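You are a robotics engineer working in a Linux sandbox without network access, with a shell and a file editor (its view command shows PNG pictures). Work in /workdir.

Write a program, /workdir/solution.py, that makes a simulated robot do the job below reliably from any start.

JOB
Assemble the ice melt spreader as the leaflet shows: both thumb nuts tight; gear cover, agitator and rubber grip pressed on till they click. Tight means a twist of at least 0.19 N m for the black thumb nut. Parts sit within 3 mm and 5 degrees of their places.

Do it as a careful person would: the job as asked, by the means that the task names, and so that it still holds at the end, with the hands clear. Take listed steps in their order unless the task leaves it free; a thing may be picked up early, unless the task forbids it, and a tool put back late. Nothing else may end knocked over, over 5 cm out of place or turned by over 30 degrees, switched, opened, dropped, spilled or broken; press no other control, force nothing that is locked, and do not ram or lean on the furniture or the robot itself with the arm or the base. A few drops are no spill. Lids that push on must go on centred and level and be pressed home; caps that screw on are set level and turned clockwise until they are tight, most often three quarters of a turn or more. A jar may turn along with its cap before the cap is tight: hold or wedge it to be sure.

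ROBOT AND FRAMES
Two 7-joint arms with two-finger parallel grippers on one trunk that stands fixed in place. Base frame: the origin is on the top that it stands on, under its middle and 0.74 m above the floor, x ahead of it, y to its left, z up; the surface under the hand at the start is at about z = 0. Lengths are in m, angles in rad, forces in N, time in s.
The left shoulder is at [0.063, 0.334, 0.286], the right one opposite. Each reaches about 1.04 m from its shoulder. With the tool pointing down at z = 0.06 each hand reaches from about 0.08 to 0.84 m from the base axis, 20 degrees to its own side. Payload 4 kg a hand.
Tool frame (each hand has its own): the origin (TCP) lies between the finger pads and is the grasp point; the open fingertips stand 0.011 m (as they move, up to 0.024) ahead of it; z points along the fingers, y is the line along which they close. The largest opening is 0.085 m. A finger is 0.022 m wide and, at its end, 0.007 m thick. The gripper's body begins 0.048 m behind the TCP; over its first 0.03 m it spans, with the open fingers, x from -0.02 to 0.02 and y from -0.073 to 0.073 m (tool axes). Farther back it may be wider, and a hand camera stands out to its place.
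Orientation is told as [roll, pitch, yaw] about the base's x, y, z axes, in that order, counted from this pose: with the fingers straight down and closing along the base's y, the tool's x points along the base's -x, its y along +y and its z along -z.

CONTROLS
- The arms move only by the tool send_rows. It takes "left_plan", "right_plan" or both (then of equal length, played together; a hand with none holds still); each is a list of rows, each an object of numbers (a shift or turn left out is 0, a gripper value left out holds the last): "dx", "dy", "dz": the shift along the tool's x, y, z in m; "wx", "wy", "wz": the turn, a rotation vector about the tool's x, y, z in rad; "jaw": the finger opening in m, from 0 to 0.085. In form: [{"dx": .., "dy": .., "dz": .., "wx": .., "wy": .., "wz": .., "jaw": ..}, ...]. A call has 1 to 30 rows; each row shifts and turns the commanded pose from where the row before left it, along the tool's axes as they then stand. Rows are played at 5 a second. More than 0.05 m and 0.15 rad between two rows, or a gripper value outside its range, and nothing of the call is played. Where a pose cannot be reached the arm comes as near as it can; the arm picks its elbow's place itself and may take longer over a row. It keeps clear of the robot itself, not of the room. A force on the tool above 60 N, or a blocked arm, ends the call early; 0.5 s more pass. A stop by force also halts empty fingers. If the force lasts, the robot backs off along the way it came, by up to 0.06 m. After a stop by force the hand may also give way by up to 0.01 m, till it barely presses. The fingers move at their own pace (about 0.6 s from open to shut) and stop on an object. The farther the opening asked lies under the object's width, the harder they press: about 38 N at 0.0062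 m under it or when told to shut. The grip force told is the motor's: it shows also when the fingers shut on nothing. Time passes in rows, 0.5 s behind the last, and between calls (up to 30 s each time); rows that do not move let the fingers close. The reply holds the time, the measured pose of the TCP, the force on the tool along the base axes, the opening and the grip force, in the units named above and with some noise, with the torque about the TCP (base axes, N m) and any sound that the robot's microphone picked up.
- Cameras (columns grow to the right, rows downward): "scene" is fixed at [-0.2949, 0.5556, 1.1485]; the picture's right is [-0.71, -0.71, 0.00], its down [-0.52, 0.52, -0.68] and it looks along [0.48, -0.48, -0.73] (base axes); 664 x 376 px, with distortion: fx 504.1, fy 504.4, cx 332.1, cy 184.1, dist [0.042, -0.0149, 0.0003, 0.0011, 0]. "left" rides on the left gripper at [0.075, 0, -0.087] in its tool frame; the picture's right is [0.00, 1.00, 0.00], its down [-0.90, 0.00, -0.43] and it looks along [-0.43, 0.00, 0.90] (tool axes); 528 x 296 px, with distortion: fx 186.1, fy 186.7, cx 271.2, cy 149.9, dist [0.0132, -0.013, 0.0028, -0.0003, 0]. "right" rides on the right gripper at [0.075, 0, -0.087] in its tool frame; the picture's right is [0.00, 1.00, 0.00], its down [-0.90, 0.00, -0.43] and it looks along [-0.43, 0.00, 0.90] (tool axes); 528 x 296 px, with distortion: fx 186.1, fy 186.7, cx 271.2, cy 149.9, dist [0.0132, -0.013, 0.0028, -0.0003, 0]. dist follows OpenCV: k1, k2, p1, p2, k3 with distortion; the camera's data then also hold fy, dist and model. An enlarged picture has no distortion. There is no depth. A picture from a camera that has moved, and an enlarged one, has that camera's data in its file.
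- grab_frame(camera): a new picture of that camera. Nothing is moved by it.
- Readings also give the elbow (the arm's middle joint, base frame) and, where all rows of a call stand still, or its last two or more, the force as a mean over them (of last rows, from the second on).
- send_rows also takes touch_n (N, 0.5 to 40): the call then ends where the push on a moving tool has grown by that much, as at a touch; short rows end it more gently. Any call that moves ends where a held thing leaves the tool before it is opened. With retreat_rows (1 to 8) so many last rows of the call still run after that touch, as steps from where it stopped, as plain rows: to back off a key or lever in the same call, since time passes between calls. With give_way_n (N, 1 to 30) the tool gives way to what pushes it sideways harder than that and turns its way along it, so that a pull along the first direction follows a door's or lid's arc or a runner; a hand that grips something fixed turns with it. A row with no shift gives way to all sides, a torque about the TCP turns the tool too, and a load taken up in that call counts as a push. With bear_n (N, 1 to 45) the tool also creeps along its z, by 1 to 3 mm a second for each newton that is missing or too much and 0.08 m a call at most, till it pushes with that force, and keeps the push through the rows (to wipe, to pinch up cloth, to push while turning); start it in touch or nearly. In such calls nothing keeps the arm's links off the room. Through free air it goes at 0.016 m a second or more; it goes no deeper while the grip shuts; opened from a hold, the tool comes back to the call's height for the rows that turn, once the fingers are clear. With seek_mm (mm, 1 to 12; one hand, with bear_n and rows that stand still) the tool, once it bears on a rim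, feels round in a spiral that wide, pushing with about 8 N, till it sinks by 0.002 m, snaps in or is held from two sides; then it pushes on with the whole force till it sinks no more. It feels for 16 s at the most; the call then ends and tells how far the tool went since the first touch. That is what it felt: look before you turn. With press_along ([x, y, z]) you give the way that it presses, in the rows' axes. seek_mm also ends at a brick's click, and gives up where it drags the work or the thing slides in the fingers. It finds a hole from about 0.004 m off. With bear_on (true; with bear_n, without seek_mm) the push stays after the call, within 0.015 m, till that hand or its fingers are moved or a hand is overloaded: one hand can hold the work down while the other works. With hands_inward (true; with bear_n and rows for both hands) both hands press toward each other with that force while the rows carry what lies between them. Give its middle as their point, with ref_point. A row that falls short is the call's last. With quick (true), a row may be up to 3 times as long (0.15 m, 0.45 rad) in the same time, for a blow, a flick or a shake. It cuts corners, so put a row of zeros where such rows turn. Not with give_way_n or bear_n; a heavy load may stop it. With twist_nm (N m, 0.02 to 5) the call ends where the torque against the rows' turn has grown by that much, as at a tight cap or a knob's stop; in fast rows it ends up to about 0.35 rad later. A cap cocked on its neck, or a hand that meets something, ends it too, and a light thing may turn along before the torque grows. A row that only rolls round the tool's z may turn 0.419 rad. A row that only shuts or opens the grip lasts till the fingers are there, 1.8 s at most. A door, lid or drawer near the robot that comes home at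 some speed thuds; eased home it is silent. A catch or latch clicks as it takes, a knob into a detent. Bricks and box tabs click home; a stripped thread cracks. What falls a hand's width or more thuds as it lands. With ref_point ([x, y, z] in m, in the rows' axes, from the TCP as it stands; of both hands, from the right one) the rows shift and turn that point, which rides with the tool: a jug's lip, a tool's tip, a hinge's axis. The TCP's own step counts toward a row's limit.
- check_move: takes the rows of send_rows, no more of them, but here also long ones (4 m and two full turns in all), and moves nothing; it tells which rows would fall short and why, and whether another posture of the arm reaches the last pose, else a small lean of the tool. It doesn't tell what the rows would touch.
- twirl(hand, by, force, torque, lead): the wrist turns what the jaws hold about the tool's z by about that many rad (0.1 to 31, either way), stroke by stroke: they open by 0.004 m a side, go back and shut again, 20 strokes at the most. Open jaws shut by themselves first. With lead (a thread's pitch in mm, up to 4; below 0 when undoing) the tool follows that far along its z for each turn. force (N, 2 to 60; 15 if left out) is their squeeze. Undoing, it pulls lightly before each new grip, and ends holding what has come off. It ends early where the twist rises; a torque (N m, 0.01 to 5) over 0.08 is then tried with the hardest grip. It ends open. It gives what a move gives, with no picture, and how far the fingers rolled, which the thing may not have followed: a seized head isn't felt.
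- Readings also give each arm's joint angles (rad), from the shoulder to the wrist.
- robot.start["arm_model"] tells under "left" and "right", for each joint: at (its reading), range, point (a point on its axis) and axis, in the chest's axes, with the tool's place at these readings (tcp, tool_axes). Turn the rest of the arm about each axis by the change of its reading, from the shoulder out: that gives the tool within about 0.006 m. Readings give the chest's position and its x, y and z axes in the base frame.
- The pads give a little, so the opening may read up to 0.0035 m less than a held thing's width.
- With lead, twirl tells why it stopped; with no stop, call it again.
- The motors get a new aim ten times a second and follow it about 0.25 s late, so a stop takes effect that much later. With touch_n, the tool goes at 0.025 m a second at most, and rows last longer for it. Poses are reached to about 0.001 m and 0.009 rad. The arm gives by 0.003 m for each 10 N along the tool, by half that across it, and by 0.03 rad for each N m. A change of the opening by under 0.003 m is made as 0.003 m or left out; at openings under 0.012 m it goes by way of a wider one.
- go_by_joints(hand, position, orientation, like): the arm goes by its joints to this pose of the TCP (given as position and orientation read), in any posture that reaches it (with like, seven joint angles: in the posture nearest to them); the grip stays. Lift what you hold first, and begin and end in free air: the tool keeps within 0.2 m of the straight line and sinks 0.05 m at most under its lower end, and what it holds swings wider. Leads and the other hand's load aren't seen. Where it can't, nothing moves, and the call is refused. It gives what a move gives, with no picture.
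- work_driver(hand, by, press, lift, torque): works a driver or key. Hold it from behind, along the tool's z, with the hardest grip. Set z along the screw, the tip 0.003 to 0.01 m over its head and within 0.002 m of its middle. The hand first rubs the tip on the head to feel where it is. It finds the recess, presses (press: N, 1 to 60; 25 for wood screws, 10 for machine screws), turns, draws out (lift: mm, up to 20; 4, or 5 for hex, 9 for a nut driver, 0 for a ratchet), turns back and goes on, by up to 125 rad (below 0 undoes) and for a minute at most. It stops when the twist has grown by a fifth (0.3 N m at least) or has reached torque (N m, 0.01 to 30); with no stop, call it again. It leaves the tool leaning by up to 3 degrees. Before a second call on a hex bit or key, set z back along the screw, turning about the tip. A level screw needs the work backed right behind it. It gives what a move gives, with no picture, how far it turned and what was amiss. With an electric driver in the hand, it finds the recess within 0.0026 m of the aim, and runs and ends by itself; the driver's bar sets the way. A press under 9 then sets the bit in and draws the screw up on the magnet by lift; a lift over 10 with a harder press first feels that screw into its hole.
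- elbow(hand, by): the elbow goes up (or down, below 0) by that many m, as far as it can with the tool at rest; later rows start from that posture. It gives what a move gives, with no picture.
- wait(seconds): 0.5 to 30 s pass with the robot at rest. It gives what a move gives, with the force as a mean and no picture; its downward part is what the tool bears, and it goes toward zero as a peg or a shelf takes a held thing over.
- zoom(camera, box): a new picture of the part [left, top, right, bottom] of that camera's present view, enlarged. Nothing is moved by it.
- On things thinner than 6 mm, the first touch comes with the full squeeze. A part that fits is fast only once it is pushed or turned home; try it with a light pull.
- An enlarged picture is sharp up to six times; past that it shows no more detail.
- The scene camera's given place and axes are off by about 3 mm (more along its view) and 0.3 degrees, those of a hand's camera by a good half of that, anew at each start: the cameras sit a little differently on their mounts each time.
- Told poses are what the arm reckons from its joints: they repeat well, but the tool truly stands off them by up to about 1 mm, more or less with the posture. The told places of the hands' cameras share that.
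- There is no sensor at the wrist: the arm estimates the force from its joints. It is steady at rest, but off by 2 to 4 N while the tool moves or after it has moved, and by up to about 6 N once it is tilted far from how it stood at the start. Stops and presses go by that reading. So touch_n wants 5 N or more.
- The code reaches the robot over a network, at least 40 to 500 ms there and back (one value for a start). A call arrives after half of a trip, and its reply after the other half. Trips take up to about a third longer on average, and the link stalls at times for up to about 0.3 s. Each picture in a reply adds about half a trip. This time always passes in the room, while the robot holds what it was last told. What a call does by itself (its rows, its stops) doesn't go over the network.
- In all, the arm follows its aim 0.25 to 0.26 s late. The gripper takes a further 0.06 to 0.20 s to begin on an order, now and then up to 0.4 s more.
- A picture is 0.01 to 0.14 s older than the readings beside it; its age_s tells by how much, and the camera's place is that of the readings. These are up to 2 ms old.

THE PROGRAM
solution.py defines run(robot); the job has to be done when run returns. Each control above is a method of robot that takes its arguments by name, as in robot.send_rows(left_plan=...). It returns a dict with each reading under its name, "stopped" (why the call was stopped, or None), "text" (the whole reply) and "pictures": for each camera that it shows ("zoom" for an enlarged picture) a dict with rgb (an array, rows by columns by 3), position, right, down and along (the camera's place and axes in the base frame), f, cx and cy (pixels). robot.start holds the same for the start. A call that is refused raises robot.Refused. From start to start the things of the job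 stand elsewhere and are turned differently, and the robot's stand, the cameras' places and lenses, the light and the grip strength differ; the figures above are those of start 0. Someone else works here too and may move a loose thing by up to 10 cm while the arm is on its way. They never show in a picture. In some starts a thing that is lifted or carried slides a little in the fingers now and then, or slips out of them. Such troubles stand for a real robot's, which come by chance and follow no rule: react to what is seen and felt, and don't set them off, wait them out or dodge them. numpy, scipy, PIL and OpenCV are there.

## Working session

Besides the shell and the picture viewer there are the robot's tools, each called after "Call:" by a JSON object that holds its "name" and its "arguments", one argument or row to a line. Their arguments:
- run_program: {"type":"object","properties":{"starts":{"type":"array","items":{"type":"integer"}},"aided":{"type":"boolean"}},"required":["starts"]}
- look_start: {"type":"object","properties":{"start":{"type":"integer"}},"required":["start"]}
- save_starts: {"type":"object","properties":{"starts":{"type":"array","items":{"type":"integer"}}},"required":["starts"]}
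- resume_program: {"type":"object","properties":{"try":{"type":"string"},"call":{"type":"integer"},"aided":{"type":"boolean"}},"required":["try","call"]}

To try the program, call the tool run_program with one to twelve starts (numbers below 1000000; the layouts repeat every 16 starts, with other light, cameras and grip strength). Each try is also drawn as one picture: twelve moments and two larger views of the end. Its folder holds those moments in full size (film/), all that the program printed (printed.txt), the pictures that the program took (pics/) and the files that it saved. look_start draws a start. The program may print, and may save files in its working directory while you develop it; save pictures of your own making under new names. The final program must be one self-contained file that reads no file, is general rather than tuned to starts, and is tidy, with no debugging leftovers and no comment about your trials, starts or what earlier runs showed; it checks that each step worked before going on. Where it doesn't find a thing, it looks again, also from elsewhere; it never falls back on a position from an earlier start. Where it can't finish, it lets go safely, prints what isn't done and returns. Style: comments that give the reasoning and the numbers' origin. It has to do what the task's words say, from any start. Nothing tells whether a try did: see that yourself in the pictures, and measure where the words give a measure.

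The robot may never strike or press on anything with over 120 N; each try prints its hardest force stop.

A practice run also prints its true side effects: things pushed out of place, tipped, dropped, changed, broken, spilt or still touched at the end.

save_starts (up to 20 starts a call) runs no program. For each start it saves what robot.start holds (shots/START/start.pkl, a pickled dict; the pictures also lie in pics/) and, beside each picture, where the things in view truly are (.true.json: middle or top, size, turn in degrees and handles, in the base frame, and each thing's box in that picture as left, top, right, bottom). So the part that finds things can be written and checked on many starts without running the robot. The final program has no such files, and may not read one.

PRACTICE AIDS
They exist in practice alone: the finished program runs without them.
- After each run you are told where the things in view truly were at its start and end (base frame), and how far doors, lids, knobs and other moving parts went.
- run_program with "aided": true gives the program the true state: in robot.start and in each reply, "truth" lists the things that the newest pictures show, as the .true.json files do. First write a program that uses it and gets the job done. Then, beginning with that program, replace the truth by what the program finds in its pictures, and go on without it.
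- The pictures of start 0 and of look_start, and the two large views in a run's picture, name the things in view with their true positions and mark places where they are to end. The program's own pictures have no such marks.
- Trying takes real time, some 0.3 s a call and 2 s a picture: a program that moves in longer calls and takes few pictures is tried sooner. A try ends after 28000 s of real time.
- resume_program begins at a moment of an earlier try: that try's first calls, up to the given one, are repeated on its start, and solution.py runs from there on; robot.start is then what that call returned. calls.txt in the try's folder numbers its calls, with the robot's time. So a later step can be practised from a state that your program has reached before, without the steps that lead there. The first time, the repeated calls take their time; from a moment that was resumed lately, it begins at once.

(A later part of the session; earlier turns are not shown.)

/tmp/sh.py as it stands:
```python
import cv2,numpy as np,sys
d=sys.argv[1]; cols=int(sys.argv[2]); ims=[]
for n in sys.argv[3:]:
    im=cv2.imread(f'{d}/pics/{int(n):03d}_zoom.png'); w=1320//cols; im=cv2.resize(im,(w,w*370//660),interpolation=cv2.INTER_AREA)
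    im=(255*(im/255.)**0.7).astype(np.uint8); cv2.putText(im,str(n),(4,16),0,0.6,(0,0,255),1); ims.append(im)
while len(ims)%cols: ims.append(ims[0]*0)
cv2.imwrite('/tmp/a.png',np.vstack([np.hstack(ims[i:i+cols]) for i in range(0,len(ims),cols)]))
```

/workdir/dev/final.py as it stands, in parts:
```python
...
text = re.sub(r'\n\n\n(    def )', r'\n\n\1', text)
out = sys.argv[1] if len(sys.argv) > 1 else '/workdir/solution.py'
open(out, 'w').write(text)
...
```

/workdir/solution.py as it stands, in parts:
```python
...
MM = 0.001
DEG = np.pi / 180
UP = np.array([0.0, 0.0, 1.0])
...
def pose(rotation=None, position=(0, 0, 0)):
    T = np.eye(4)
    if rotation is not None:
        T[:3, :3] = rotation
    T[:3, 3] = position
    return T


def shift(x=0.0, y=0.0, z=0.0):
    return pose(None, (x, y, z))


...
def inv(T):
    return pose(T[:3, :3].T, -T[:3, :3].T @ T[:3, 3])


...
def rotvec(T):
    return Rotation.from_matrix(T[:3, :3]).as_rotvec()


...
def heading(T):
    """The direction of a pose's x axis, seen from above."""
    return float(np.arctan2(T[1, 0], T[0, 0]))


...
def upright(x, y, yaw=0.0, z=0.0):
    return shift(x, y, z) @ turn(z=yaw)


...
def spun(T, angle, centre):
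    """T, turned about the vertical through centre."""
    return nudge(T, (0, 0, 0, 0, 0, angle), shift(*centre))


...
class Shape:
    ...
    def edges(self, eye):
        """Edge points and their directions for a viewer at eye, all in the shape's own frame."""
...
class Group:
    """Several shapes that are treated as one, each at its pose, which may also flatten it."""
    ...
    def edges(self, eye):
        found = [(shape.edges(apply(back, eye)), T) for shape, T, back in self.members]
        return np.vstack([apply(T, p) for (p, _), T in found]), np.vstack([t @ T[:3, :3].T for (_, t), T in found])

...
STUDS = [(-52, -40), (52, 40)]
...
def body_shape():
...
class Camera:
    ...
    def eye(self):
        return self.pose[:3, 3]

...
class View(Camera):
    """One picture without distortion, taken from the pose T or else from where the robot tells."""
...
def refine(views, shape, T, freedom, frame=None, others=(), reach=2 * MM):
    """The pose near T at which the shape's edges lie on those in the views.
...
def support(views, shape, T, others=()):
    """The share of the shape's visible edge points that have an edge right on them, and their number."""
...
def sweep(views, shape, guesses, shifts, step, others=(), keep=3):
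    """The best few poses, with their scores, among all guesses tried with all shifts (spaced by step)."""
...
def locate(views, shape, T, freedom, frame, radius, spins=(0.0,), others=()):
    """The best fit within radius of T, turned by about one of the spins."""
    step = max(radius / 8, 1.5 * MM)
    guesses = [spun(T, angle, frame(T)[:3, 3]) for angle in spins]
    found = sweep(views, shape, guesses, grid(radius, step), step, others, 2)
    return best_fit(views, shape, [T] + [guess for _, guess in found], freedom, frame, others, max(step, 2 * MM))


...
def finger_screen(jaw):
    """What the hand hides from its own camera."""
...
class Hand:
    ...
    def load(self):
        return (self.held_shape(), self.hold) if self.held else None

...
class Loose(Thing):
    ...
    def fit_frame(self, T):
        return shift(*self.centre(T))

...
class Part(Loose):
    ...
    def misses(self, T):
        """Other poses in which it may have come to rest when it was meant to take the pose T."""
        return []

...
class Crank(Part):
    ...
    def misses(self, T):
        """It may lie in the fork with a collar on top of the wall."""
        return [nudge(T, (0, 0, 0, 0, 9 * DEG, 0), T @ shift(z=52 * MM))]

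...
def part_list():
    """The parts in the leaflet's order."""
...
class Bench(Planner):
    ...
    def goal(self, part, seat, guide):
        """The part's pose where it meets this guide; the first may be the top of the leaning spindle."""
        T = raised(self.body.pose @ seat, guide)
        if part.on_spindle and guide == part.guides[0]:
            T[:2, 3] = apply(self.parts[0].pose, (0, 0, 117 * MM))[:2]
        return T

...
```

Call:
{"name": "run_program", "arguments": {
  "starts": [443,444,445,446,447,448,449,450,451,452,453,454]
}}

```text
start 443: the program ran to its end; ended at 1734 s after 769 calls; force stops 0; side effects: none; picture: runs/107_start443/film.png
truly, at the start (base frame, m): spreader body middle [0.44, 0.129, 0.061], turned 118.0 degrees; gear spindle middle [0.499, 0.389, 0.064], turned -72.0 degrees; gear crank middle [0.458, -0.052, 0.038], turned -69.0 degrees; spinner disc middle [0.206, 0.519, 0.011], turned 6.0 degrees; hopper deck middle [0.575, 0.587, 0.009], turned -111.0 degrees; flow disc middle [0.261, 0.406, 0.01], turned 63.0 degrees; hopper middle [0.461, -0.27, 0.04], turned -90.0 degrees; lump sieve middle [0.24, 0.022, 0.012], turned 89.0 degrees; gear cover middle [0.227, 0.278, 0.018], turned 73.0 degrees; black thumb nut middle [0.307, 0.169, 0.008], turned -27.0 degrees; black thumb nut middle [0.377, -0.017, 0.008], turned 126.0 degrees; agitator middle [0.33, -0.186, 0.009], turned -79.0 degrees; rubber grip middle [0.209, 0.161, 0.015], turned 164.0 degrees; spindle holder middle [0.499, 0.389, 0.008], turned -72.0 degrees; crank rest middle [0.453, -0.04, 0.027], turned -69.0 degrees; spreader leaflet middle [0.667, 0.135, 0.133], turned -89.0 degrees
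truly, at the end (base frame, m): spreader body middle [0.438, 0.132, 0.061], turned 117.0 degrees; gear crank middle [0.399, 0.209, 0.038], turned 118.0 degrees; spinner disc middle [0.427, 0.155, 0.097], turned -63.0 degrees; hopper deck middle [0.426, 0.155, 0.118], turned -63.0 degrees; flow disc middle [0.427, 0.155, 0.123], turned 117.0 degrees; hopper middle [0.427, 0.155, 0.154], turned 132.0 degrees; lump sieve middle [0.427, 0.155, 0.184], turned 117.0 degrees; gear cover middle [0.423, 0.162, 0.068], turned 117.0 degrees; black thumb nut middle [0.367, 0.184, 0.121], turned -129.0 degrees; black thumb nut middle [0.485, 0.128, 0.121], turned 148.0 degrees; agitator middle [0.427, 0.155, 0.142], turned -63.0 degrees; rubber grip middle [0.473, 0.063, 0.073], turned 176.0 degrees; spreader leaflet middle [0.667, 0.135, 0.133], turned -89.0 degrees; crank rest middle [0.453, -0.04, 0.027], turned -69.0 degrees; spindle holder middle [0.499, 0.389, 0.008], turned -72.0 degrees
Mishap: the spinner disc is turned.
Mishap: the flow disc is turned.
Mishap: the rubber grip has slipped out.
The spreader is assembled.

start 444: the program ran to its end; ended at 1821 s after 811 calls; force stops 0; side effects: none; picture: runs/107_start444/film.png
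truly, at the start (base frame, m): spreader body middle [0.262, -0.124, 0.061], turned 66.0 degrees; gear spindle middle [0.166, 0.037, 0.064], turned -53.0 degrees; gear crank middle [0.296, -0.457, 0.025], turned -139.0 degrees; spinner disc middle [0.061, 0.172, 0.011], turned 125.0 degrees; hopper deck middle [0.237, 0.298, 0.009], turned -156.0 degrees; flow disc middle [0.407, -0.193, 0.01], turned -153.0 degrees; hopper middle [0.695, -0.384, 0.04], turned -156.0 degrees; lump sieve middle [0.525, -0.469, 0.012], turned -64.0 degrees; gear cover middle [0.098, -0.09, 0.018], turned 134.0 degrees; black thumb nut middle [0.404, -0.039, 0.008], turned 116.0 degrees; agitator middle [0.283, -0.282, 0.009], turned -91.0 degrees; rubber grip middle [0.461, -0.349, 0.015], turned -118.0 degrees; spreader leaflet middle [0.523, 0.06, 0.133], turned -44.0 degrees; crank rest middle [0.535, -0.168, 0.027], turned -45.0 degrees
truly, at the end (base frame, m): spreader body middle [0.263, -0.124, 0.061], turned 64.0 degrees; gear spindle middle [0.275, -0.1, 0.084], turned 154.0 degrees; gear crank middle [0.3, -0.047, 0.038], turned 65.0 degrees; spinner disc middle [0.275, -0.101, 0.097], turned -25.0 degrees; hopper deck middle [0.275, -0.102, 0.118], turned 64.0 degrees; flow disc middle [0.275, -0.101, 0.123], turned -114.0 degrees; hopper middle [0.275, -0.101, 0.154], turned 78.0 degrees; lump sieve middle [0.275, -0.101, 0.184], turned 4.0 degrees; gear cover middle [0.278, -0.094, 0.068], turned 64.0 degrees; black thumb nut middle [0.261, -0.036, 0.121], turned -167.0 degrees; black thumb nut middle [0.288, -0.165, 0.121], turned 27.0 degrees; agitator middle [0.275, -0.1, 0.142], turned -116.0 degrees; rubber grip middle [0.23, -0.194, 0.073], turned -59.0 degrees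; spindle holder middle [0.165, 0.037, 0.008], turned -53.0 degrees; spreader leaflet middle [0.523, 0.06, 0.133], turned -44.0 degrees; crank rest middle [0.535, -0.168, 0.027], turned -45.0 degrees
Mishap: the gear cover has slipped out.
Mishap: the left arm finds no free way.
Mishap: the left arm finds no free way.
Mishap: the flow disc is not where it was.
The spreader is assembled.

start 445: the program ran to its end; ended at 863 s after 418 calls; force stops 0; side effects: none; picture: runs/107_start445/film.png
truly, at the start (base frame, m): spreader body middle [0.265, -0.3, 0.061], turned 3.0 degrees; gear spindle middle [0.543, -0.023, 0.064], turned -121.0 degrees; gear crank middle [0.189, -0.394, 0.025], turned 179.0 degrees; spinner disc middle [0.254, 0.085, 0.011], turned 139.0 degrees; hopper deck middle [0.409, 0.108, 0.009], turned 175.0 degrees; flow disc middle [0.371, -0.019, 0.01], turned -125.0 degrees; hopper middle [0.576, -0.663, 0.04], turned -145.0 degrees; lump sieve middle [0.28, -0.572, 0.012], turned -119.0 degrees; gear cover middle [0.35, -0.119, 0.018], turned 40.0 degrees; black thumb nut middle [0.21, -0.035, 0.008], turned -33.0 degrees; black thumb nut middle [0.444, -0.147, 0.008], turned 119.0 degrees; agitator middle [0.492, -0.208, 0.009], turned 102.0 degrees; rubber grip middle [0.423, -0.482, 0.015], turned -84.0 degrees; crank rest middle [0.51, -0.447, 0.027], turned -90.0 degrees; spindle holder middle [0.543, -0.023, 0.008], turned -121.0 degrees; spreader leaflet middle [0.671, -0.313, 0.133], turned -86.0 degrees
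truly, at the end (base frame, m): spreader body middle [0.263, -0.301, 0.061], turned 2.0 degrees; gear spindle middle [0.289, -0.3, 0.084], turned -178.0 degrees; gear crank middle [0.348, -0.298, 0.038], turned 2.0 degrees; spinner disc middle [0.289, -0.301, 0.097], turned 2.0 degrees; hopper deck middle [0.289, -0.301, 0.119], turned 2.0 degrees; flow disc middle [0.371, -0.019, 0.01], turned -125.0 degrees; hopper middle [0.576, -0.663, 0.04], turned -145.0 degrees; lump sieve middle [0.28, -0.572, 0.012], turned -119.0 degrees; gear cover middle [0.296, -0.3, 0.068], turned 2.0 degrees; black thumb nut middle [0.21, -0.035, 0.008], turned -33.0 degrees; black thumb nut middle [0.238, -0.342, 0.121], turned 73.0 degrees; agitator middle [0.492, -0.208, 0.009], turned 102.0 degrees; rubber grip middle [0.423, -0.482, 0.015], turned -84.0 degrees; crank rest middle [0.51, -0.447, 0.027], turned -90.0 degrees; spreader leaflet middle [0.671, -0.313, 0.133], turned -86.0 degrees
Mishap: the black thumb nut is not home.
Mishap: no hand can bring the black thumb nut to its place.
Mishap: no hand can bring the black thumb nut to its place.
Mishap: no hand can bring the black thumb nut to its place.
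Mishap: no hand can bring the black thumb nut to its place.
Mishap: no hand can bring the black thumb nut to its place.
Mishap: no hand can bring the black thumb nut to its place.
Mishap: no hand can bring the black thumb nut to its place.
Mishap: no hand can bring the black thumb nut to its place.
Mishap: no hand can bring the black thumb nut to its place.
Mishap: no hand can bring the black thumb nut to its place.
Mishap: no hand can bring the black thumb nut to its place.
Given up, as no hand can bring the black thumb nut to its place. Not fitted: black thumb nut, black thumb nut, flow disc, agitator, rubber grip, hopper, lump sieve.

start 446: the program ran to its end; ended at 1560 s after 768 calls; force stops 0; side effects: none; picture: runs/107_start446/film.png
truly, at the start (base frame, m): spreader body middle [0.3, -0.155, 0.061], turned -34.0 degrees; gear spindle middle [0.307, 0.055, 0.064], turned -69.0 degrees; gear crank middle [0.383, -0.559, 0.025], turned -141.0 degrees; spinner disc middle [0.166, -0.048, 0.011], turned -131.0 degrees; hopper deck middle [0.096, 0.133, 0.009], turned -179.0 degrees; flow disc middle [0.509, -0.168, 0.01], turned 179.0 degrees; hopper middle [0.726, -0.342, 0.04], turned -35.0 degrees; lump sieve middle [0.537, -0.507, 0.012], turned -112.0 degrees; black thumb nut middle [0.286, -0.338, 0.008], turned -28.0 degrees; black thumb nut middle [0.322, -0.418, 0.008], turned -126.0 degrees; agitator middle [0.443, -0.13, 0.009], turned 110.0 degrees; rubber grip middle [0.386, -0.393, 0.015], turned -53.0 degrees; spreader leaflet middle [0.555, 0.029, 0.133], turned -45.0 degrees; crank rest middle [0.606, -0.238, 0.027], turned -45.0 degrees; spindle holder middle [0.307, 0.055, 0.008], turned -69.0 degrees
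truly, at the end (base frame, m): spreader body middle [0.3, -0.152, 0.061], turned -36.0 degrees; gear spindle middle [0.321, -0.168, 0.084], turned 85.0 degrees; gear crank middle [0.371, -0.202, 0.038], turned -35.0 degrees; spinner disc middle [0.322, -0.168, 0.097], turned 54.0 degrees; hopper deck middle [0.321, -0.168, 0.118], turned 144.0 degrees; flow disc middle [0.322, -0.168, 0.123], turned 145.0 degrees; hopper middle [0.322, -0.168, 0.154], turned 170.0 degrees; lump sieve middle [0.322, -0.167, 0.184], turned 84.0 degrees; gear cover middle [0.327, -0.171, 0.068], turned -36.0 degrees; black thumb nut middle [0.387, -0.165, 0.121], turned -107.0 degrees; black thumb nut middle [0.256, -0.17, 0.121], turned 78.0 degrees; agitator middle [0.321, -0.168, 0.142], turned 144.0 degrees; rubber grip middle [0.237, -0.107, 0.073], turned 98.0 degrees; spindle holder middle [0.307, 0.055, 0.008], turned -69.0 degrees; spreader leaflet middle [0.555, 0.029, 0.133], turned -45.0 degrees; crank rest middle [0.606, -0.238, 0.027], turned -45.0 degrees
Mishap: the spinner disc is turned.
Mishap: the agitator has slipped out.
The spreader is assembled.

start 447: the program ran to its end; ended at 1524 s after 747 calls; force stops 0; side effects: none; picture: runs/107_start447/film.png
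truly, at the start (base frame, m): spreader body middle [0.169, 0.162, 0.061], turned 121.0 degrees; gear spindle middle [0.404, 0.359, 0.064], turned -91.0 degrees; gear crank middle [0.274, -0.107, 0.025], turned 106.0 degrees; spinner disc middle [0.202, 0.586, 0.011], turned 117.0 degrees; hopper deck middle [0.471, 0.49, 0.009], turned -84.0 degrees; flow disc middle [0.368, 0.214, 0.01], turned -112.0 degrees; hopper middle [0.343, -0.313, 0.04], turned -72.0 degrees; lump sieve middle [0.062, -0.153, 0.012], turned -90.0 degrees; gear cover middle [0.177, 0.338, 0.018], turned 88.0 degrees; black thumb nut middle [0.224, 0.008, 0.008], turned -38.0 degrees; black thumb nut middle [0.204, 0.443, 0.008], turned 111.0 degrees; agitator middle [0.301, 0.109, 0.009], turned 124.0 degrees; rubber grip middle [0.31, -0.013, 0.015], turned 0.0 degrees; crank rest middle [0.41, -0.047, 0.027], turned -90.0 degrees; spindle holder middle [0.404, 0.359, 0.008], turned -91.0 degrees; spreader leaflet middle [0.572, 0.15, 0.133], turned -92.0 degrees
truly, at the end (base frame, m): spreader body middle [0.17, 0.162, 0.061], turned 171.0 degrees; gear spindle middle [0.144, 0.166, 0.084], turned -130.0 degrees; gear crank middle [0.085, 0.176, 0.038], turned 170.0 degrees; spinner disc middle [0.144, 0.166, 0.097], turned -10.0 degrees; hopper deck middle [0.143, 0.166, 0.118], turned 171.0 degrees; flow disc middle [0.144, 0.167, 0.123], turned 171.0 degrees; hopper middle [0.144, 0.166, 0.154], turned -171.0 degrees; lump sieve middle [0.144, 0.166, 0.184], turned -69.0 degrees; gear cover middle [0.137, 0.167, 0.068], turned 171.0 degrees; black thumb nut middle [0.202, 0.197, 0.121], turned -20.0 degrees; black thumb nut middle [0.086, 0.135, 0.121], turned -145.0 degrees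; agitator middle [0.144, 0.166, 0.142], turned -10.0 degrees; rubber grip middle [0.247, 0.15, 0.073], turned 8.0 degrees; spindle holder middle [0.404, 0.359, 0.008], turned -91.0 degrees; crank rest middle [0.41, -0.047, 0.027], turned -90.0 degrees
Mishap: the gear cover is not where it was.
Mishap: the spinner disc is turned.
The spreader is assembled.

start 448: the program ran to its end; ended at 1659 s after 762 calls; force stops 0; side effects: none; picture: runs/107_start448/film.png
truly, at the start (base frame, m): spreader body middle [0.309, -0.196, 0.061], turned -92.0 degrees; gear spindle middle [0.467, -0.07, 0.064], turned -58.0 degrees; gear crank middle [0.263, -0.377, 0.025], turned 137.0 degrees; spinner disc middle [0.167, 0.142, 0.011], turned 95.0 degrees; hopper deck middle [0.501, 0.118, 0.009], turned 27.0 degrees; flow disc middle [0.347, -0.012, 0.01], turned 160.0 degrees; hopper middle [0.523, -0.592, 0.04], turned 112.0 degrees; lump sieve middle [0.305, -0.511, 0.012], turned -122.0 degrees; gear cover middle [0.242, 0.029, 0.018], turned 12.0 degrees; black thumb nut middle [0.502, -0.167, 0.008], turned 109.0 degrees; black thumb nut middle [0.139, -0.34, 0.008], turned -110.0 degrees; agitator middle [0.432, -0.142, 0.009], turned -160.0 degrees; rubber grip middle [0.216, -0.149, 0.015], turned -89.0 degrees; crank rest middle [0.46, -0.397, 0.027], turned -90.0 degrees; spindle holder middle [0.467, -0.07, 0.008], turned -58.0 degrees; spreader leaflet middle [0.633, -0.212, 0.133], turned -90.0 degrees
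truly, at the end (base frame, m): spreader body middle [0.311, -0.197, 0.061], turned -96.0 degrees; gear spindle middle [0.308, -0.223, 0.084], turned -96.0 degrees; gear crank middle [0.301, -0.282, 0.038], turned -96.0 degrees; spinner disc middle [0.308, -0.223, 0.097], turned -95.0 degrees; hopper deck middle [0.308, -0.223, 0.118], turned 83.0 degrees; flow disc middle [0.308, -0.223, 0.123], turned -95.0 degrees; hopper middle [0.308, -0.223, 0.154], turned -44.0 degrees; lump sieve middle [0.308, -0.223, 0.184], turned -66.0 degrees; gear cover middle [0.307, -0.23, 0.068], turned -96.0 degrees; black thumb nut middle [0.274, -0.167, 0.121], turned -159.0 degrees; black thumb nut middle [0.342, -0.279, 0.121], turned -159.0 degrees; agitator middle [0.308, -0.223, 0.142], turned -96.0 degrees; rubber grip middle [0.319, -0.12, 0.073], turned 68.0 degrees; spindle holder middle [0.467, -0.07, 0.008], turned -58.0 degrees; crank rest middle [0.46, -0.397, 0.027], turned -90.0 degrees; spreader leaflet middle [0.633, -0.212, 0.133], turned -90.0 degrees
Mishap: the spreader body is not where it was.
Mishap: the gear cover is not where it was.
The spreader is assembled.

start 449: the program ran to its end; ended at 1708 s after 724 calls; force stops 0; side effects: none; picture: runs/107_start449/film.png
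truly, at the start (base frame, m): spreader body middle [0.43, -0.114, 0.061], turned 8.0 degrees; gear spindle middle [0.377, 0.18, 0.064], turned -91.0 degrees; gear crank middle [0.511, -0.264, 0.038], turned -86.0 degrees; spinner disc middle [0.336, 0.417, 0.011], turned -147.0 degrees; hopper deck middle [0.522, 0.261, 0.009], turned -8.0 degrees; flow disc middle [0.397, 0.038, 0.01], turned -37.0 degrees; hopper middle [0.571, -0.444, 0.04], turned -81.0 degrees; lump sieve middle [0.304, -0.509, 0.012], turned -154.0 degrees; gear cover middle [0.163, -0.013, 0.018], turned -54.0 degrees; black thumb nut middle [0.306, -0.009, 0.008], turned -158.0 degrees; black thumb nut middle [0.142, 0.163, 0.008], turned -104.0 degrees; agitator middle [0.222, -0.186, 0.009], turned 98.0 degrees; rubber grip middle [0.383, -0.334, 0.015], turned 41.0 degrees; crank rest middle [0.51, -0.251, 0.027], turned -86.0 degrees; spreader leaflet middle [0.666, -0.036, 0.133], turned -91.0 degrees; spindle holder middle [0.377, 0.18, 0.008], turned -91.0 degrees
truly, at the end (base frame, m): spreader body middle [0.429, -0.112, 0.061], turned 6.0 degrees; gear spindle middle [0.455, -0.11, 0.084], turned 66.0 degrees; gear crank middle [0.515, -0.104, 0.038], turned 5.0 degrees; spinner disc middle [0.455, -0.11, 0.097], turned 6.0 degrees; hopper deck middle [0.456, -0.11, 0.118], turned -174.0 degrees; flow disc middle [0.456, -0.111, 0.123], turned -173.0 degrees; hopper middle [0.456, -0.109, 0.154], turned -150.0 degrees; lump sieve middle [0.456, -0.11, 0.184], turned 155.0 degrees; gear cover middle [0.462, -0.109, 0.068], turned 6.0 degrees; black thumb nut middle [0.503, -0.065, 0.121], turned 152.0 degrees; black thumb nut middle [0.407, -0.155, 0.121], turned 73.0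 degrees; agitator middle [0.456, -0.11, 0.142], turned -174.0 degrees; rubber grip middle [0.351, -0.12, 0.073], turned -168.0 degrees; spreader leaflet middle [0.666, -0.036, 0.133], turned -91.0 degrees; crank rest middle [0.51, -0.251, 0.027], turned -86.0 degrees; spindle holder middle [0.377, 0.179, 0.008], turned -91.0 degrees
Mishap: the spreader body is not where it was.
Mishap: the black thumb nut is not where it was.
The spreader is assembled.

start 450: the program ran to its end; ended at 1542 s after 668 calls; force stops 0; side effects: none; picture: runs/107_start450/film.png
truly, at the start (base frame, m): spreader body middle [0.373, -0.178, 0.061], turned 136.0 degrees; gear spindle middle [0.338, 0.029, 0.064], turned -47.0 degrees; gear crank middle [0.445, -0.347, 0.025], turned 31.0 degrees; spinner disc middle [0.071, 0.172, 0.011], turned -86.0 degrees; hopper deck middle [0.218, 0.238, 0.009], turned 158.0 degrees; flow disc middle [0.075, -0.097, 0.01], turned -39.0 degrees; hopper middle [0.688, -0.429, 0.04], turned 83.0 degrees; lump sieve middle [0.49, -0.629, 0.012], turned 161.0 degrees; gear cover middle [0.217, -0.021, 0.018], turned 88.0 degrees; black thumb nut middle [0.099, -0.189, 0.008], turned 57.0 degrees; black thumb nut middle [0.142, -0.063, 0.008], turned 25.0 degrees; agitator middle [0.369, -0.409, 0.009], turned -137.0 degrees; rubber grip middle [0.219, -0.361, 0.015], turned 9.0 degrees; spreader leaflet middle [0.526, 0.064, 0.133], turned -47.0 degrees; crank rest middle [0.606, -0.238, 0.027], turned -45.0 degrees; spindle holder middle [0.338, 0.029, 0.008], turned -47.0 degrees
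truly, at the end (base frame, m): spreader body middle [0.367, -0.181, 0.061], turned 131.0 degrees; gear spindle middle [0.349, -0.162, 0.084], turned 131.0 degrees; gear crank middle [0.31, -0.117, 0.038], turned 131.0 degrees; spinner disc middle [0.35, -0.162, 0.097], turned 41.0 degrees; hopper deck middle [0.349, -0.162, 0.118], turned -49.0 degrees; flow disc middle [0.349, -0.162, 0.123], turned -50.0 degrees; hopper middle [0.349, -0.162, 0.154], turned -56.0 degrees; lump sieve middle [0.349, -0.162, 0.184], turned 41.0 degrees; gear cover middle [0.345, -0.157, 0.068], turned 131.0 degrees; black thumb nut middle [0.285, -0.149, 0.121], turned -73.0 degrees; agitator middle [0.349, -0.162, 0.142], turned -48.0 degrees; rubber grip middle [0.418, -0.24, 0.073], turned -65.0 degrees; spindle holder middle [0.338, 0.029, 0.008], turned -47.0 degrees; spreader leaflet middle [0.526, 0.064, 0.133], turned -47.0 degrees; crank rest middle [0.606, -0.238, 0.027], turned -45.0 degrees
Mishap: the rubber grip lies the other way round.
The spreader is assembled.

start 451: the program ran to its end; ended at 1744 s after 827 calls; force stops 0; side effects: none; picture: runs/107_start451/film.png
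truly, at the start (base frame, m): spreader body middle [0.379, 0.228, 0.061], turned 114.0 degrees; gear spindle middle [0.451, 0.389, 0.064], turned -85.0 degrees; gear crank middle [0.385, -0.115, 0.025], turned 107.0 degrees; spinner disc middle [0.228, 0.533, 0.011], turned 73.0 degrees; hopper deck middle [0.403, 0.622, 0.009], turned 61.0 degrees; flow disc middle [0.299, 0.38, 0.01], turned -178.0 degrees; hopper middle [0.623, -0.199, 0.04], turned -109.0 degrees; lump sieve middle [0.221, -0.289, 0.012], turned -26.0 degrees; gear cover middle [0.149, 0.178, 0.018], turned 155.0 degrees; black thumb nut middle [0.152, -0.002, 0.008], turned 133.0 degrees; black thumb nut middle [0.211, 0.319, 0.008], turned 116.0 degrees; agitator middle [0.519, 0.053, 0.009], turned 11.0 degrees; rubber grip middle [0.481, -0.264, 0.015], turned -5.0 degrees; spindle holder middle [0.451, 0.389, 0.008], turned -85.0 degrees; crank rest middle [0.51, -0.047, 0.027], turned -90.0 degrees; spreader leaflet middle [0.671, 0.138, 0.133], turned -90.0 degrees
truly, at the end (base frame, m): spreader body middle [0.368, 0.23, 0.061], turned 82.0 degrees; gear crank middle [0.38, 0.316, 0.038], turned 83.0 degrees; spinner disc middle [0.372, 0.257, 0.097], turned -8.0 degrees; hopper deck middle [0.372, 0.257, 0.118], turned -98.0 degrees; flow disc middle [0.372, 0.256, 0.123], turned -101.0 degrees; hopper middle [0.372, 0.256, 0.154], turned -59.0 degrees; lump sieve middle [0.372, 0.256, 0.184], turned -158.0 degrees; gear cover middle [0.372, 0.263, 0.068], turned 82.0 degrees; black thumb nut middle [0.339, 0.313, 0.121], turned -32.0 degrees; black thumb nut middle [0.404, 0.199, 0.121], turned 106.0 degrees; agitator middle [0.371, 0.256, 0.142], turned -98.0 degrees; rubber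 grip middle [0.357, 0.153, 0.073], turned -68.0 degrees; spindle holder middle [0.451, 0.389, 0.008], turned -85.0 degrees; spreader leaflet middle [0.671, 0.138, 0.133], turned -90.0 degrees; crank rest middle [0.51, -0.047, 0.027], turned -90.0 degrees
Mishap: the spinner disc is turned.
Mishap: the black thumb nut has slipped out.
Mishap: the lump sieve has slipped out.
The spreader is assembled.

start 452: the program ran to its end; ended at 1603 s after 739 calls; force stops 0; side effects: none; picture: runs/107_start452/film.png
truly, at the start (base frame, m): spreader body middle [0.238, -0.208, 0.061], turned -72.0 degrees; gear spindle middle [0.33, -0.027, 0.064], turned -62.0 degrees; gear crank middle [0.302, -0.45, 0.025], turned -95.0 degrees; spinner disc middle [0.184, 0.219, 0.011], turned -11.0 degrees; hopper deck middle [0.561, 0.274, 0.009], turned 30.0 degrees; flow disc middle [0.428, -0.103, 0.01], turned 106.0 degrees; hopper middle [0.551, -0.564, 0.04], turned -131.0 degrees; lump sieve middle [0.073, -0.501, 0.012], turned -97.0 degrees; gear cover middle [0.16, 0.045, 0.018], turned 141.0 degrees; black thumb nut middle [0.287, 0.097, 0.008], turned 122.0 degrees; black thumb nut middle [0.196, -0.06, 0.008], turned -76.0 degrees; agitator middle [0.045, -0.157, 0.009], turned -93.0 degrees; rubber grip middle [0.179, -0.372, 0.015], turned -7.0 degrees; spreader leaflet middle [0.618, -0.143, 0.133], turned -86.0 degrees; spindle holder middle [0.33, -0.027, 0.008], turned -62.0 degrees; crank rest middle [0.46, -0.297, 0.027], turned -90.0 degrees
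truly, at the end (base frame, m): spreader body middle [0.24, -0.208, 0.061], turned -71.0 degrees; gear spindle middle [0.248, -0.233, 0.084], turned 109.0 degrees; spinner disc middle [0.248, -0.233, 0.097], turned 19.0 degrees; hopper deck middle [0.248, -0.233, 0.118], turned -71.0 degrees; flow disc middle [0.248, -0.233, 0.123], turned 109.0 degrees; hopper middle [0.248, -0.232, 0.154], turned 113.0 degrees; lump sieve middle [0.248, -0.232, 0.184], turned 19.0 degrees; gear cover middle [0.25, -0.24, 0.068], turned -71.0 degrees; black thumb nut middle [0.193, -0.196, 0.121], turned -28.0 degrees; black thumb nut middle [0.303, -0.269, 0.121], turned 143.0 degrees; agitator middle [0.248, -0.233, 0.142], turned 109.0 degrees; rubber grip middle [0.215, -0.134, 0.073], turned 34.0 degrees; spindle holder middle [0.33, -0.027, 0.008], turned -62.0 degrees; spreader leaflet middle [0.618, -0.143, 0.133], turned -86.0 degrees
The spreader is assembled.

start 453: the program ran to its end; ended at 1441 s after 717 calls; force stops 0; side effects: none; picture: runs/107_start453/film.png
truly, at the start (base frame, m): spreader body middle [0.435, -0.201, 0.061], turned -7.0 degrees; gear spindle middle [0.418, -0.022, 0.064], turned -97.0 degrees; gear crank middle [0.28, -0.361, 0.025], turned 149.0 degrees; spinner disc middle [0.144, 0.155, 0.011], turned 155.0 degrees; hopper deck middle [0.544, 0.219, 0.009], turned 157.0 degrees; flow disc middle [0.531, 0.076, 0.01], turned -96.0 degrees; hopper middle [0.532, -0.491, 0.04], turned -143.0 degrees; lump sieve middle [0.22, -0.561, 0.012], turned 21.0 degrees; gear cover middle [0.228, -0.222, 0.018], turned -151.0 degrees; black thumb nut middle [0.306, -0.067, 0.008], turned 127.0 degrees; black thumb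 nut middle [0.384, -0.354, 0.008], turned -28.0 degrees; agitator middle [0.399, -0.522, 0.009], turned -8.0 degrees; rubber grip middle [0.133, -0.103, 0.015], turned 7.0 degrees; spreader leaflet middle [0.682, -0.164, 0.133], turned -90.0 degrees; spindle holder middle [0.418, -0.022, 0.008], turned -97.0 degrees; crank rest middle [0.51, -0.347, 0.027], turned -90.0 degrees
truly, at the end (base frame, m): spreader body middle [0.433, -0.201, 0.061], turned -33.0 degrees; gear spindle middle [0.455, -0.215, 0.084], turned 57.0 degrees; gear crank middle [0.505, -0.247, 0.038], turned -32.0 degrees; spinner disc middle [0.456, -0.215, 0.097], turned -32.0 degrees; hopper deck middle [0.456, -0.216, 0.118], turned 147.0 degrees; flow disc middle [0.456, -0.216, 0.123], turned 148.0 degrees; hopper middle [0.456, -0.215, 0.154], turned -146.0 degrees; lump sieve middle [0.456, -0.215, 0.184], turned 27.0 degrees; gear cover middle [0.461, -0.219, 0.068], turned -33.0 degrees; black thumb nut middle [0.39, -0.221, 0.121], turned 72.0 degrees; black thumb nut middle [0.521, -0.209, 0.121], turned -65.0 degrees; agitator middle [0.455, -0.215, 0.142], turned -32.0 degrees; rubber grip middle [0.368, -0.159, 0.073], turned 177.0 degrees; crank rest middle [0.51, -0.347, 0.027], turned -90.0 degrees; spreader leaflet middle [0.682, -0.164, 0.133], turned -90.0 degrees; spindle holder middle [0.419, -0.021, 0.008], turned -97.0 degrees
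Mishap: the flow disc is turned.
Mishap: the lump sieve is not where it was.
The spreader is assembled.

start 454: the program ran to its end; ended at 1747 s after 806 calls; force stops 0; side effects: none; picture: runs/107_start454/film.png
truly, at the start (base frame, m): spreader body middle [0.341, 0.303, 0.061], turned -4.0 degrees; gear spindle middle [0.477, 0.43, 0.064], turned -100.0 degrees; gear crank middle [0.593, -0.037, 0.025], turned 82.0 degrees; spinner disc middle [0.301, 0.458, 0.011], turned 40.0 degrees; hopper deck middle [0.479, 0.574, 0.009], turned -114.0 degrees; flow disc middle [0.178, 0.39, 0.01], turned -130.0 degrees; hopper middle [0.559, -0.173, 0.04], turned -86.0 degrees; lump sieve middle [0.145, 0.028, 0.012], turned 26.0 degrees; gear cover middle [0.131, 0.547, 0.018], turned -100.0 degrees; black thumb nut middle [0.354, 0.102, 0.008], turned -63.0 degrees; black thumb nut middle [0.439, 0.16, 0.008], turned -57.0 degrees; agitator middle [0.283, 0.164, 0.009], turned 55.0 degrees; rubber grip middle [0.41, -0.008, 0.015], turned 111.0 degrees; spindle holder middle [0.477, 0.43, 0.008], turned -100.0 degrees; crank rest middle [0.51, 0.053, 0.027], turned -90.0 degrees; spreader leaflet middle [0.661, 0.266, 0.133], turned -88.0 degrees
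truly, at the end (base frame, m): spreader body middle [0.342, 0.304, 0.061], turned -5.0 degrees; gear spindle middle [0.368, 0.302, 0.084], turned -125.0 degrees; gear crank middle [0.427, 0.298, 0.038], turned -4.0 degrees; spinner disc middle [0.368, 0.303, 0.097], turned -5.0 degrees; hopper deck middle [0.368, 0.303, 0.118], turned 176.0 degrees; flow disc middle [0.368, 0.303, 0.123], turned 175.0 degrees; hopper middle [0.368, 0.302, 0.154], turned 135.0 degrees; lump sieve middle [0.368, 0.302, 0.184], turned 85.0 degrees; gear cover middle [0.374, 0.302, 0.068], turned -5.0 degrees; black thumb nut middle [0.312, 0.266, 0.121], turned 12.0 degrees; black thumb nut middle [0.422, 0.338, 0.121], turned -36.0 degrees; agitator middle [0.368, 0.302, 0.142], turned -5.0 degrees; rubber grip middle [0.264, 0.31, 0.073], turned -140.0 degrees; spindle holder middle [0.477, 0.43, 0.008], turned -100.0 degrees; spreader leaflet middle [0.661, 0.266, 0.133], turned -88.0 degrees; crank rest middle [0.51, 0.053, 0.027], turned -90.0 degrees
Mishap: the gear cover is not where it was.
Mishap: the right arm finds no free way.
Mishap: the agitator is turned.
The spreader is assembled.
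```

```bash
cd /workdir && ls runs/107_start445/pics/*.png | xargs -n1 basename | sed 's/_zoom.png//' | tail -22 | tr '\n' ' '; echo; sed -n '280,420p' runs/107_start445/calls.txt | awk '{printf "%s %s %s | ", $1,$2,substr($4,1,2)}'; python3 /tmp/sh.py runs/107_start445 3 $(ls runs/107_start445/pics/*_zoom.png | xargs -n1 basename | sed 's/_zoom.png//' | tail -9)
```

```text
290 292 293 305 306 311 314 317 320 327 328 329 331 332 358 359 382 383 405 406 428 429 
280 482.8 zo | 281 484.7 se | 282 486.0 se | 283 487.4 go | 284 489.4 go | 285 491.9 go | 286 493.1 wa | 287 493.4 zo | 288 493.9 zo | 289 494.3 zo | 290 497.5 se | 291 497.7 zo | 292 498.1 zo | 293 501.6 se | 294 504.5 se | 295 511.6 tw | 296 512.9 se | 297 518.5 se | 298 527.1 tw | 299 528.5 se | 300 534.1 se | 301 542.8 tw | 302 544.2 se | 303 550.0 se | 304 558.6 tw | 305 560.0 se | 306 566.0 se | 307 574.7 tw | 308 576.0 se | 309 582.0 se | 310 590.7 tw | 311 592.0 se | 312 597.8 se | 313 599.0 wa | 314 599.3 zo | 315 599.6 zo | 316 602.2 se | 317 610.9 tw | 318 612.3 se | 319 618.0 se | 320 626.7 tw | 321 628.1 se | 322 633.8 se | 323 642.8 tw | 324 644.1 se | 325 649.7 se | 326 658.2 tw | 327 659.5 se | 328 665.3 se | 329 674.0 tw | 330 675.3 se | 331 680.9 se | 332 689.9 tw | 333 691.2 se | 334 697.0 se | 335 698.2 wa | 336 698.5 zo | 337 698.9 zo | 338 701.5 se | 339 703.0 se | 340 711.7 tw | 341 713.0 se | 342 718.6 se | 343 727.5 tw | 344 728.8 se | 345 734.4 se | 346 743.1 tw | 347 744.4 se | 348 750.0 se | 349 758.7 tw | 350 760.0 se | 351 765.6 se | 352 778.3 tw | 353 779.7 se | 354 781.6 se | 355 782.9 wa | 356 783.1 zo | 357 783.5 zo | 358 786.0 se | 359 786.9 se | 360 787.9 se | 361 788.8 se | 362 789.8 se | 363 790.7 se | 364 791.7 se | 365 793.5 se | 366 794.8 se | 367 795.8 se | 368 796.7 se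 | 369 797.7 se | 370 798.6 se | 371 799.6 se | 372 800.6 se | 373 802.7 se | 374 805.0 se | 375 806.7 se | 376 808.1 se | 377 809.2 se | 378 810.5 wa | 379 810.7 zo | 380 811.1 zo | 381 813.6 se | 382 815.4 se | 383 816.6 wa | 384 818.0 se | 385 819.3 se | 386 820.6 wa | 387 822.0 se | 388 823.3 se | 389 824.6 wa | 390 825.9 se | 391 827.3 se | 392 828.5 wa | 393 829.9 se | 394 831.3 se | 395 832.5 wa | 396 833.9 se | 397 835.2 se | 398 836.5 wa | 399 837.9 se | 400 839.2 se | 401 840.5 wa | 402 841.8 se | 403 843.2 se | 404 844.5 wa | 405 845.8 se | 406 847.2 se | 407 848.4 wa | 408 849.8 se | 409 851.1 se | 410 852.4 wa | 411 853.8 se | 412 855.1 se | 413 856.4 wa | 414 857.7 se | 415 859.1 se | 416 860.3 wa | 417 861.7 se | 418 863.0 se | 
```

View /tmp/a.png

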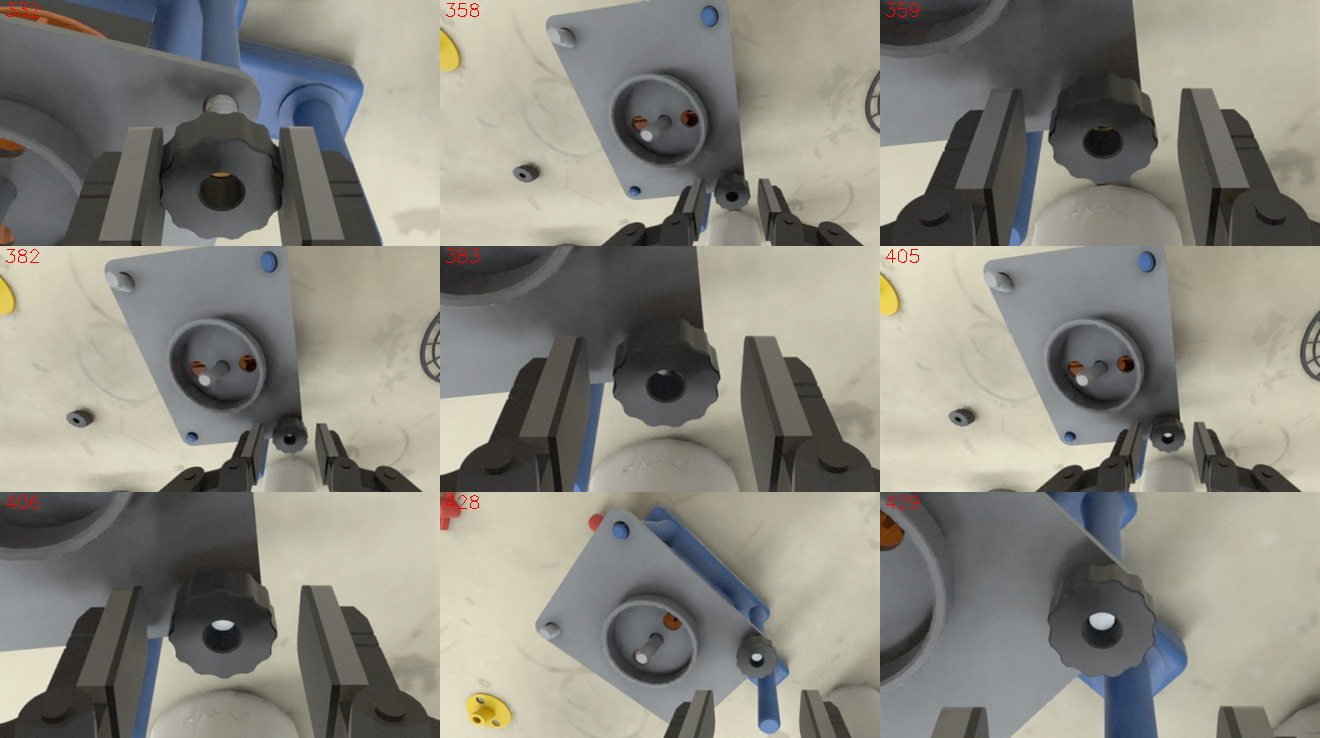

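```bash
cd /workdir && cat > /tmp/ms.py <<'E'
import json,sys,time
exec(open('/workdir/solution.py').read())
parts=part_list(); body=body_shape()
MOUNT=pose(Rotation.from_matrix(np.array([[0,1,0],[-0.9,0,-0.43],[-0.43,0,0.9]]).T).as_matrix(),(0.075,0,-0.087))
def V(d,n,jaw=0.039):
    p=json.load(open(f'{d}/pics/{n:03d}_zoom.json')); p['rgb']=cv2.imread(f'{d}/pics/{n:03d}_zoom.png')[:,:,::-1]; v=View(p)
    v.tool=v.pose@inv(MOUNT); v.screens=[(finger_screen(jaw),v.tool)]; return v
d='/workdir/runs/107_start445'
G=Group([(body,np.eye(4))]+[(p.shape,p.seat) for p in parts[:5]])
print(STUDS)
ims=[]
for pair in ((405,406),(428,429)):
    views=[V(d,n) for n in pair]
    nut=min(parts[5:7],key=lambda n:n.seat[0,3]); T0=upright(0.289,-0.3005,2*DEG)
    sh,B=locate(views,G,T0,np.array([3*MM,3*MM,.5*MM,0.002,0.002,0.03]),lambda T:T@shift(z=0.06),5*MM,np.array([0,-1,1])*0.05,[(nut.shape,T0@nut.seat)])
    print('body',sh,np.round(B[:3,3]/MM,1),heading(B)/DEG)
    part=nut; others,goal=[(G,B)],B@nut.seat
    spins = [spun(goal, angle, goal[:3, 3]) for angle in np.arange(-3, 4) * 4 * DEG * part.stands]
    heights = np.arange(0, part.guides[0] + 3 * MM, MM)[:, None] * UP
    guesses = sweep(views, part.shape, spins, heights, 1.5 * MM, others, 2)
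    fits = [refine(views, part.shape, T, (0.7 * MM, 0.7 * MM, 2 * MM, 0.03, 0.03, 0.1), part.fit_frame(T), others)
                for T in [goal, *part.misses(goal), *(guess for _, guess in guesses)]]
    for T in fits: print(np.round(support(views,part.shape,T,others),2),np.round((T-goal)[:3,3]/MM,1),np.round(rotvec(T@inv(goal))/DEG,1))
    for T in (goal,fits[0],fits[1]):
        v=views[1]; im=(255*(v.rgb[:,:,::-1]/255.)**0.7).astype(np.uint8).copy()
        for sh_,T_,o,c in ((part.shape,T,others,(0,255,0)),(G,B,[(nut.shape,T)],(0,255,255))):
            for q in v.edges(sh_,T_,o)[1]: cv2.circle(im,tuple(np.round(q).astype(int)),1,c,-1)
        ims.append(cv2.resize(im,(528,296)))
cv2.imwrite('/tmp/a.png',np.vstack([np.hstack(ims[:3]),np.hstack(ims[3:])]))
E
python3 /tmp/ms.py; grep -n "def nut_shape" -A8 solution.py
```

```text
[(-52, -40), (52, 40)]
body 0.47653429602888087 [ 288.8 -301.5    0.9] 2.243348928328257
[  0.85 342.  ] [-0.2  0.4  2.1] [ 0.1  1.8 -0. ]
[  0.87 342.  ] [-0.2  0.4  2.2] [0.2 1.9 8. ]
[  0.85 342.  ] [-0.1  0.5  2.3] [  0.    1.8 -12. ]
body 0.7432065217391305 [ 289.5 -301.6    3. ] 2.3378374313895094
[  0.79 342.  ] [ 0.6 -0.4  3. ] [ 1.3 -0.1 -0.1]
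[  0.77 342.  ] [ 0.6 -0.4  3.1] [ 1.3 -0.1  8. ]
[  0.78 342.  ] [ 0.6 -0.4  3.2] [ 1.3 -0.2 12. ]
362:def nut_shape():
363-    """The brass insert shows from below only."""
364-    return Shape(1.0).tube(12.4, 0, 15, hole=4).ring(12.4, 14.8).ring(4.3, 15).ring(12.1, 0).ring(7.6, 0).ring(4, 0)
365-
366-
367-def flow_disc_shape():
368-    s = Shape(1.5).tube(25, 0, 3, wall=False).ring(25.1, 2.8).ring(4.85, 3, (0, 17)).ring(4.85, 3, (0, -17))
369-    return s.tube(8.3, 3, 19, hole=4.3).ring(8.3, 18.8).ring(4.5, 19)
370-
```

View /tmp/a.png

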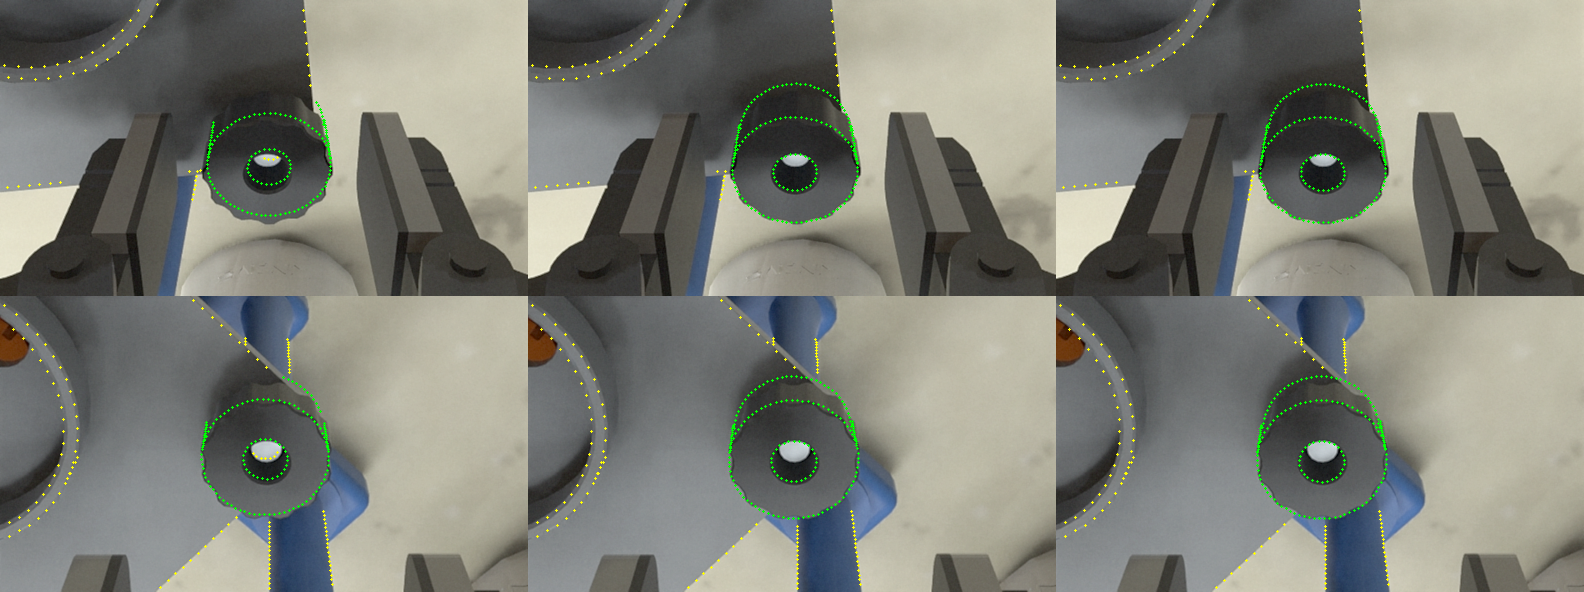

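Call:
{"name": "save_starts", "arguments": {
  "starts": [445]
}}

```text
shots/445: start.pkl, pics/000_scene.true.json, pics/000_right.true.json, pics/000_left.true.json
```

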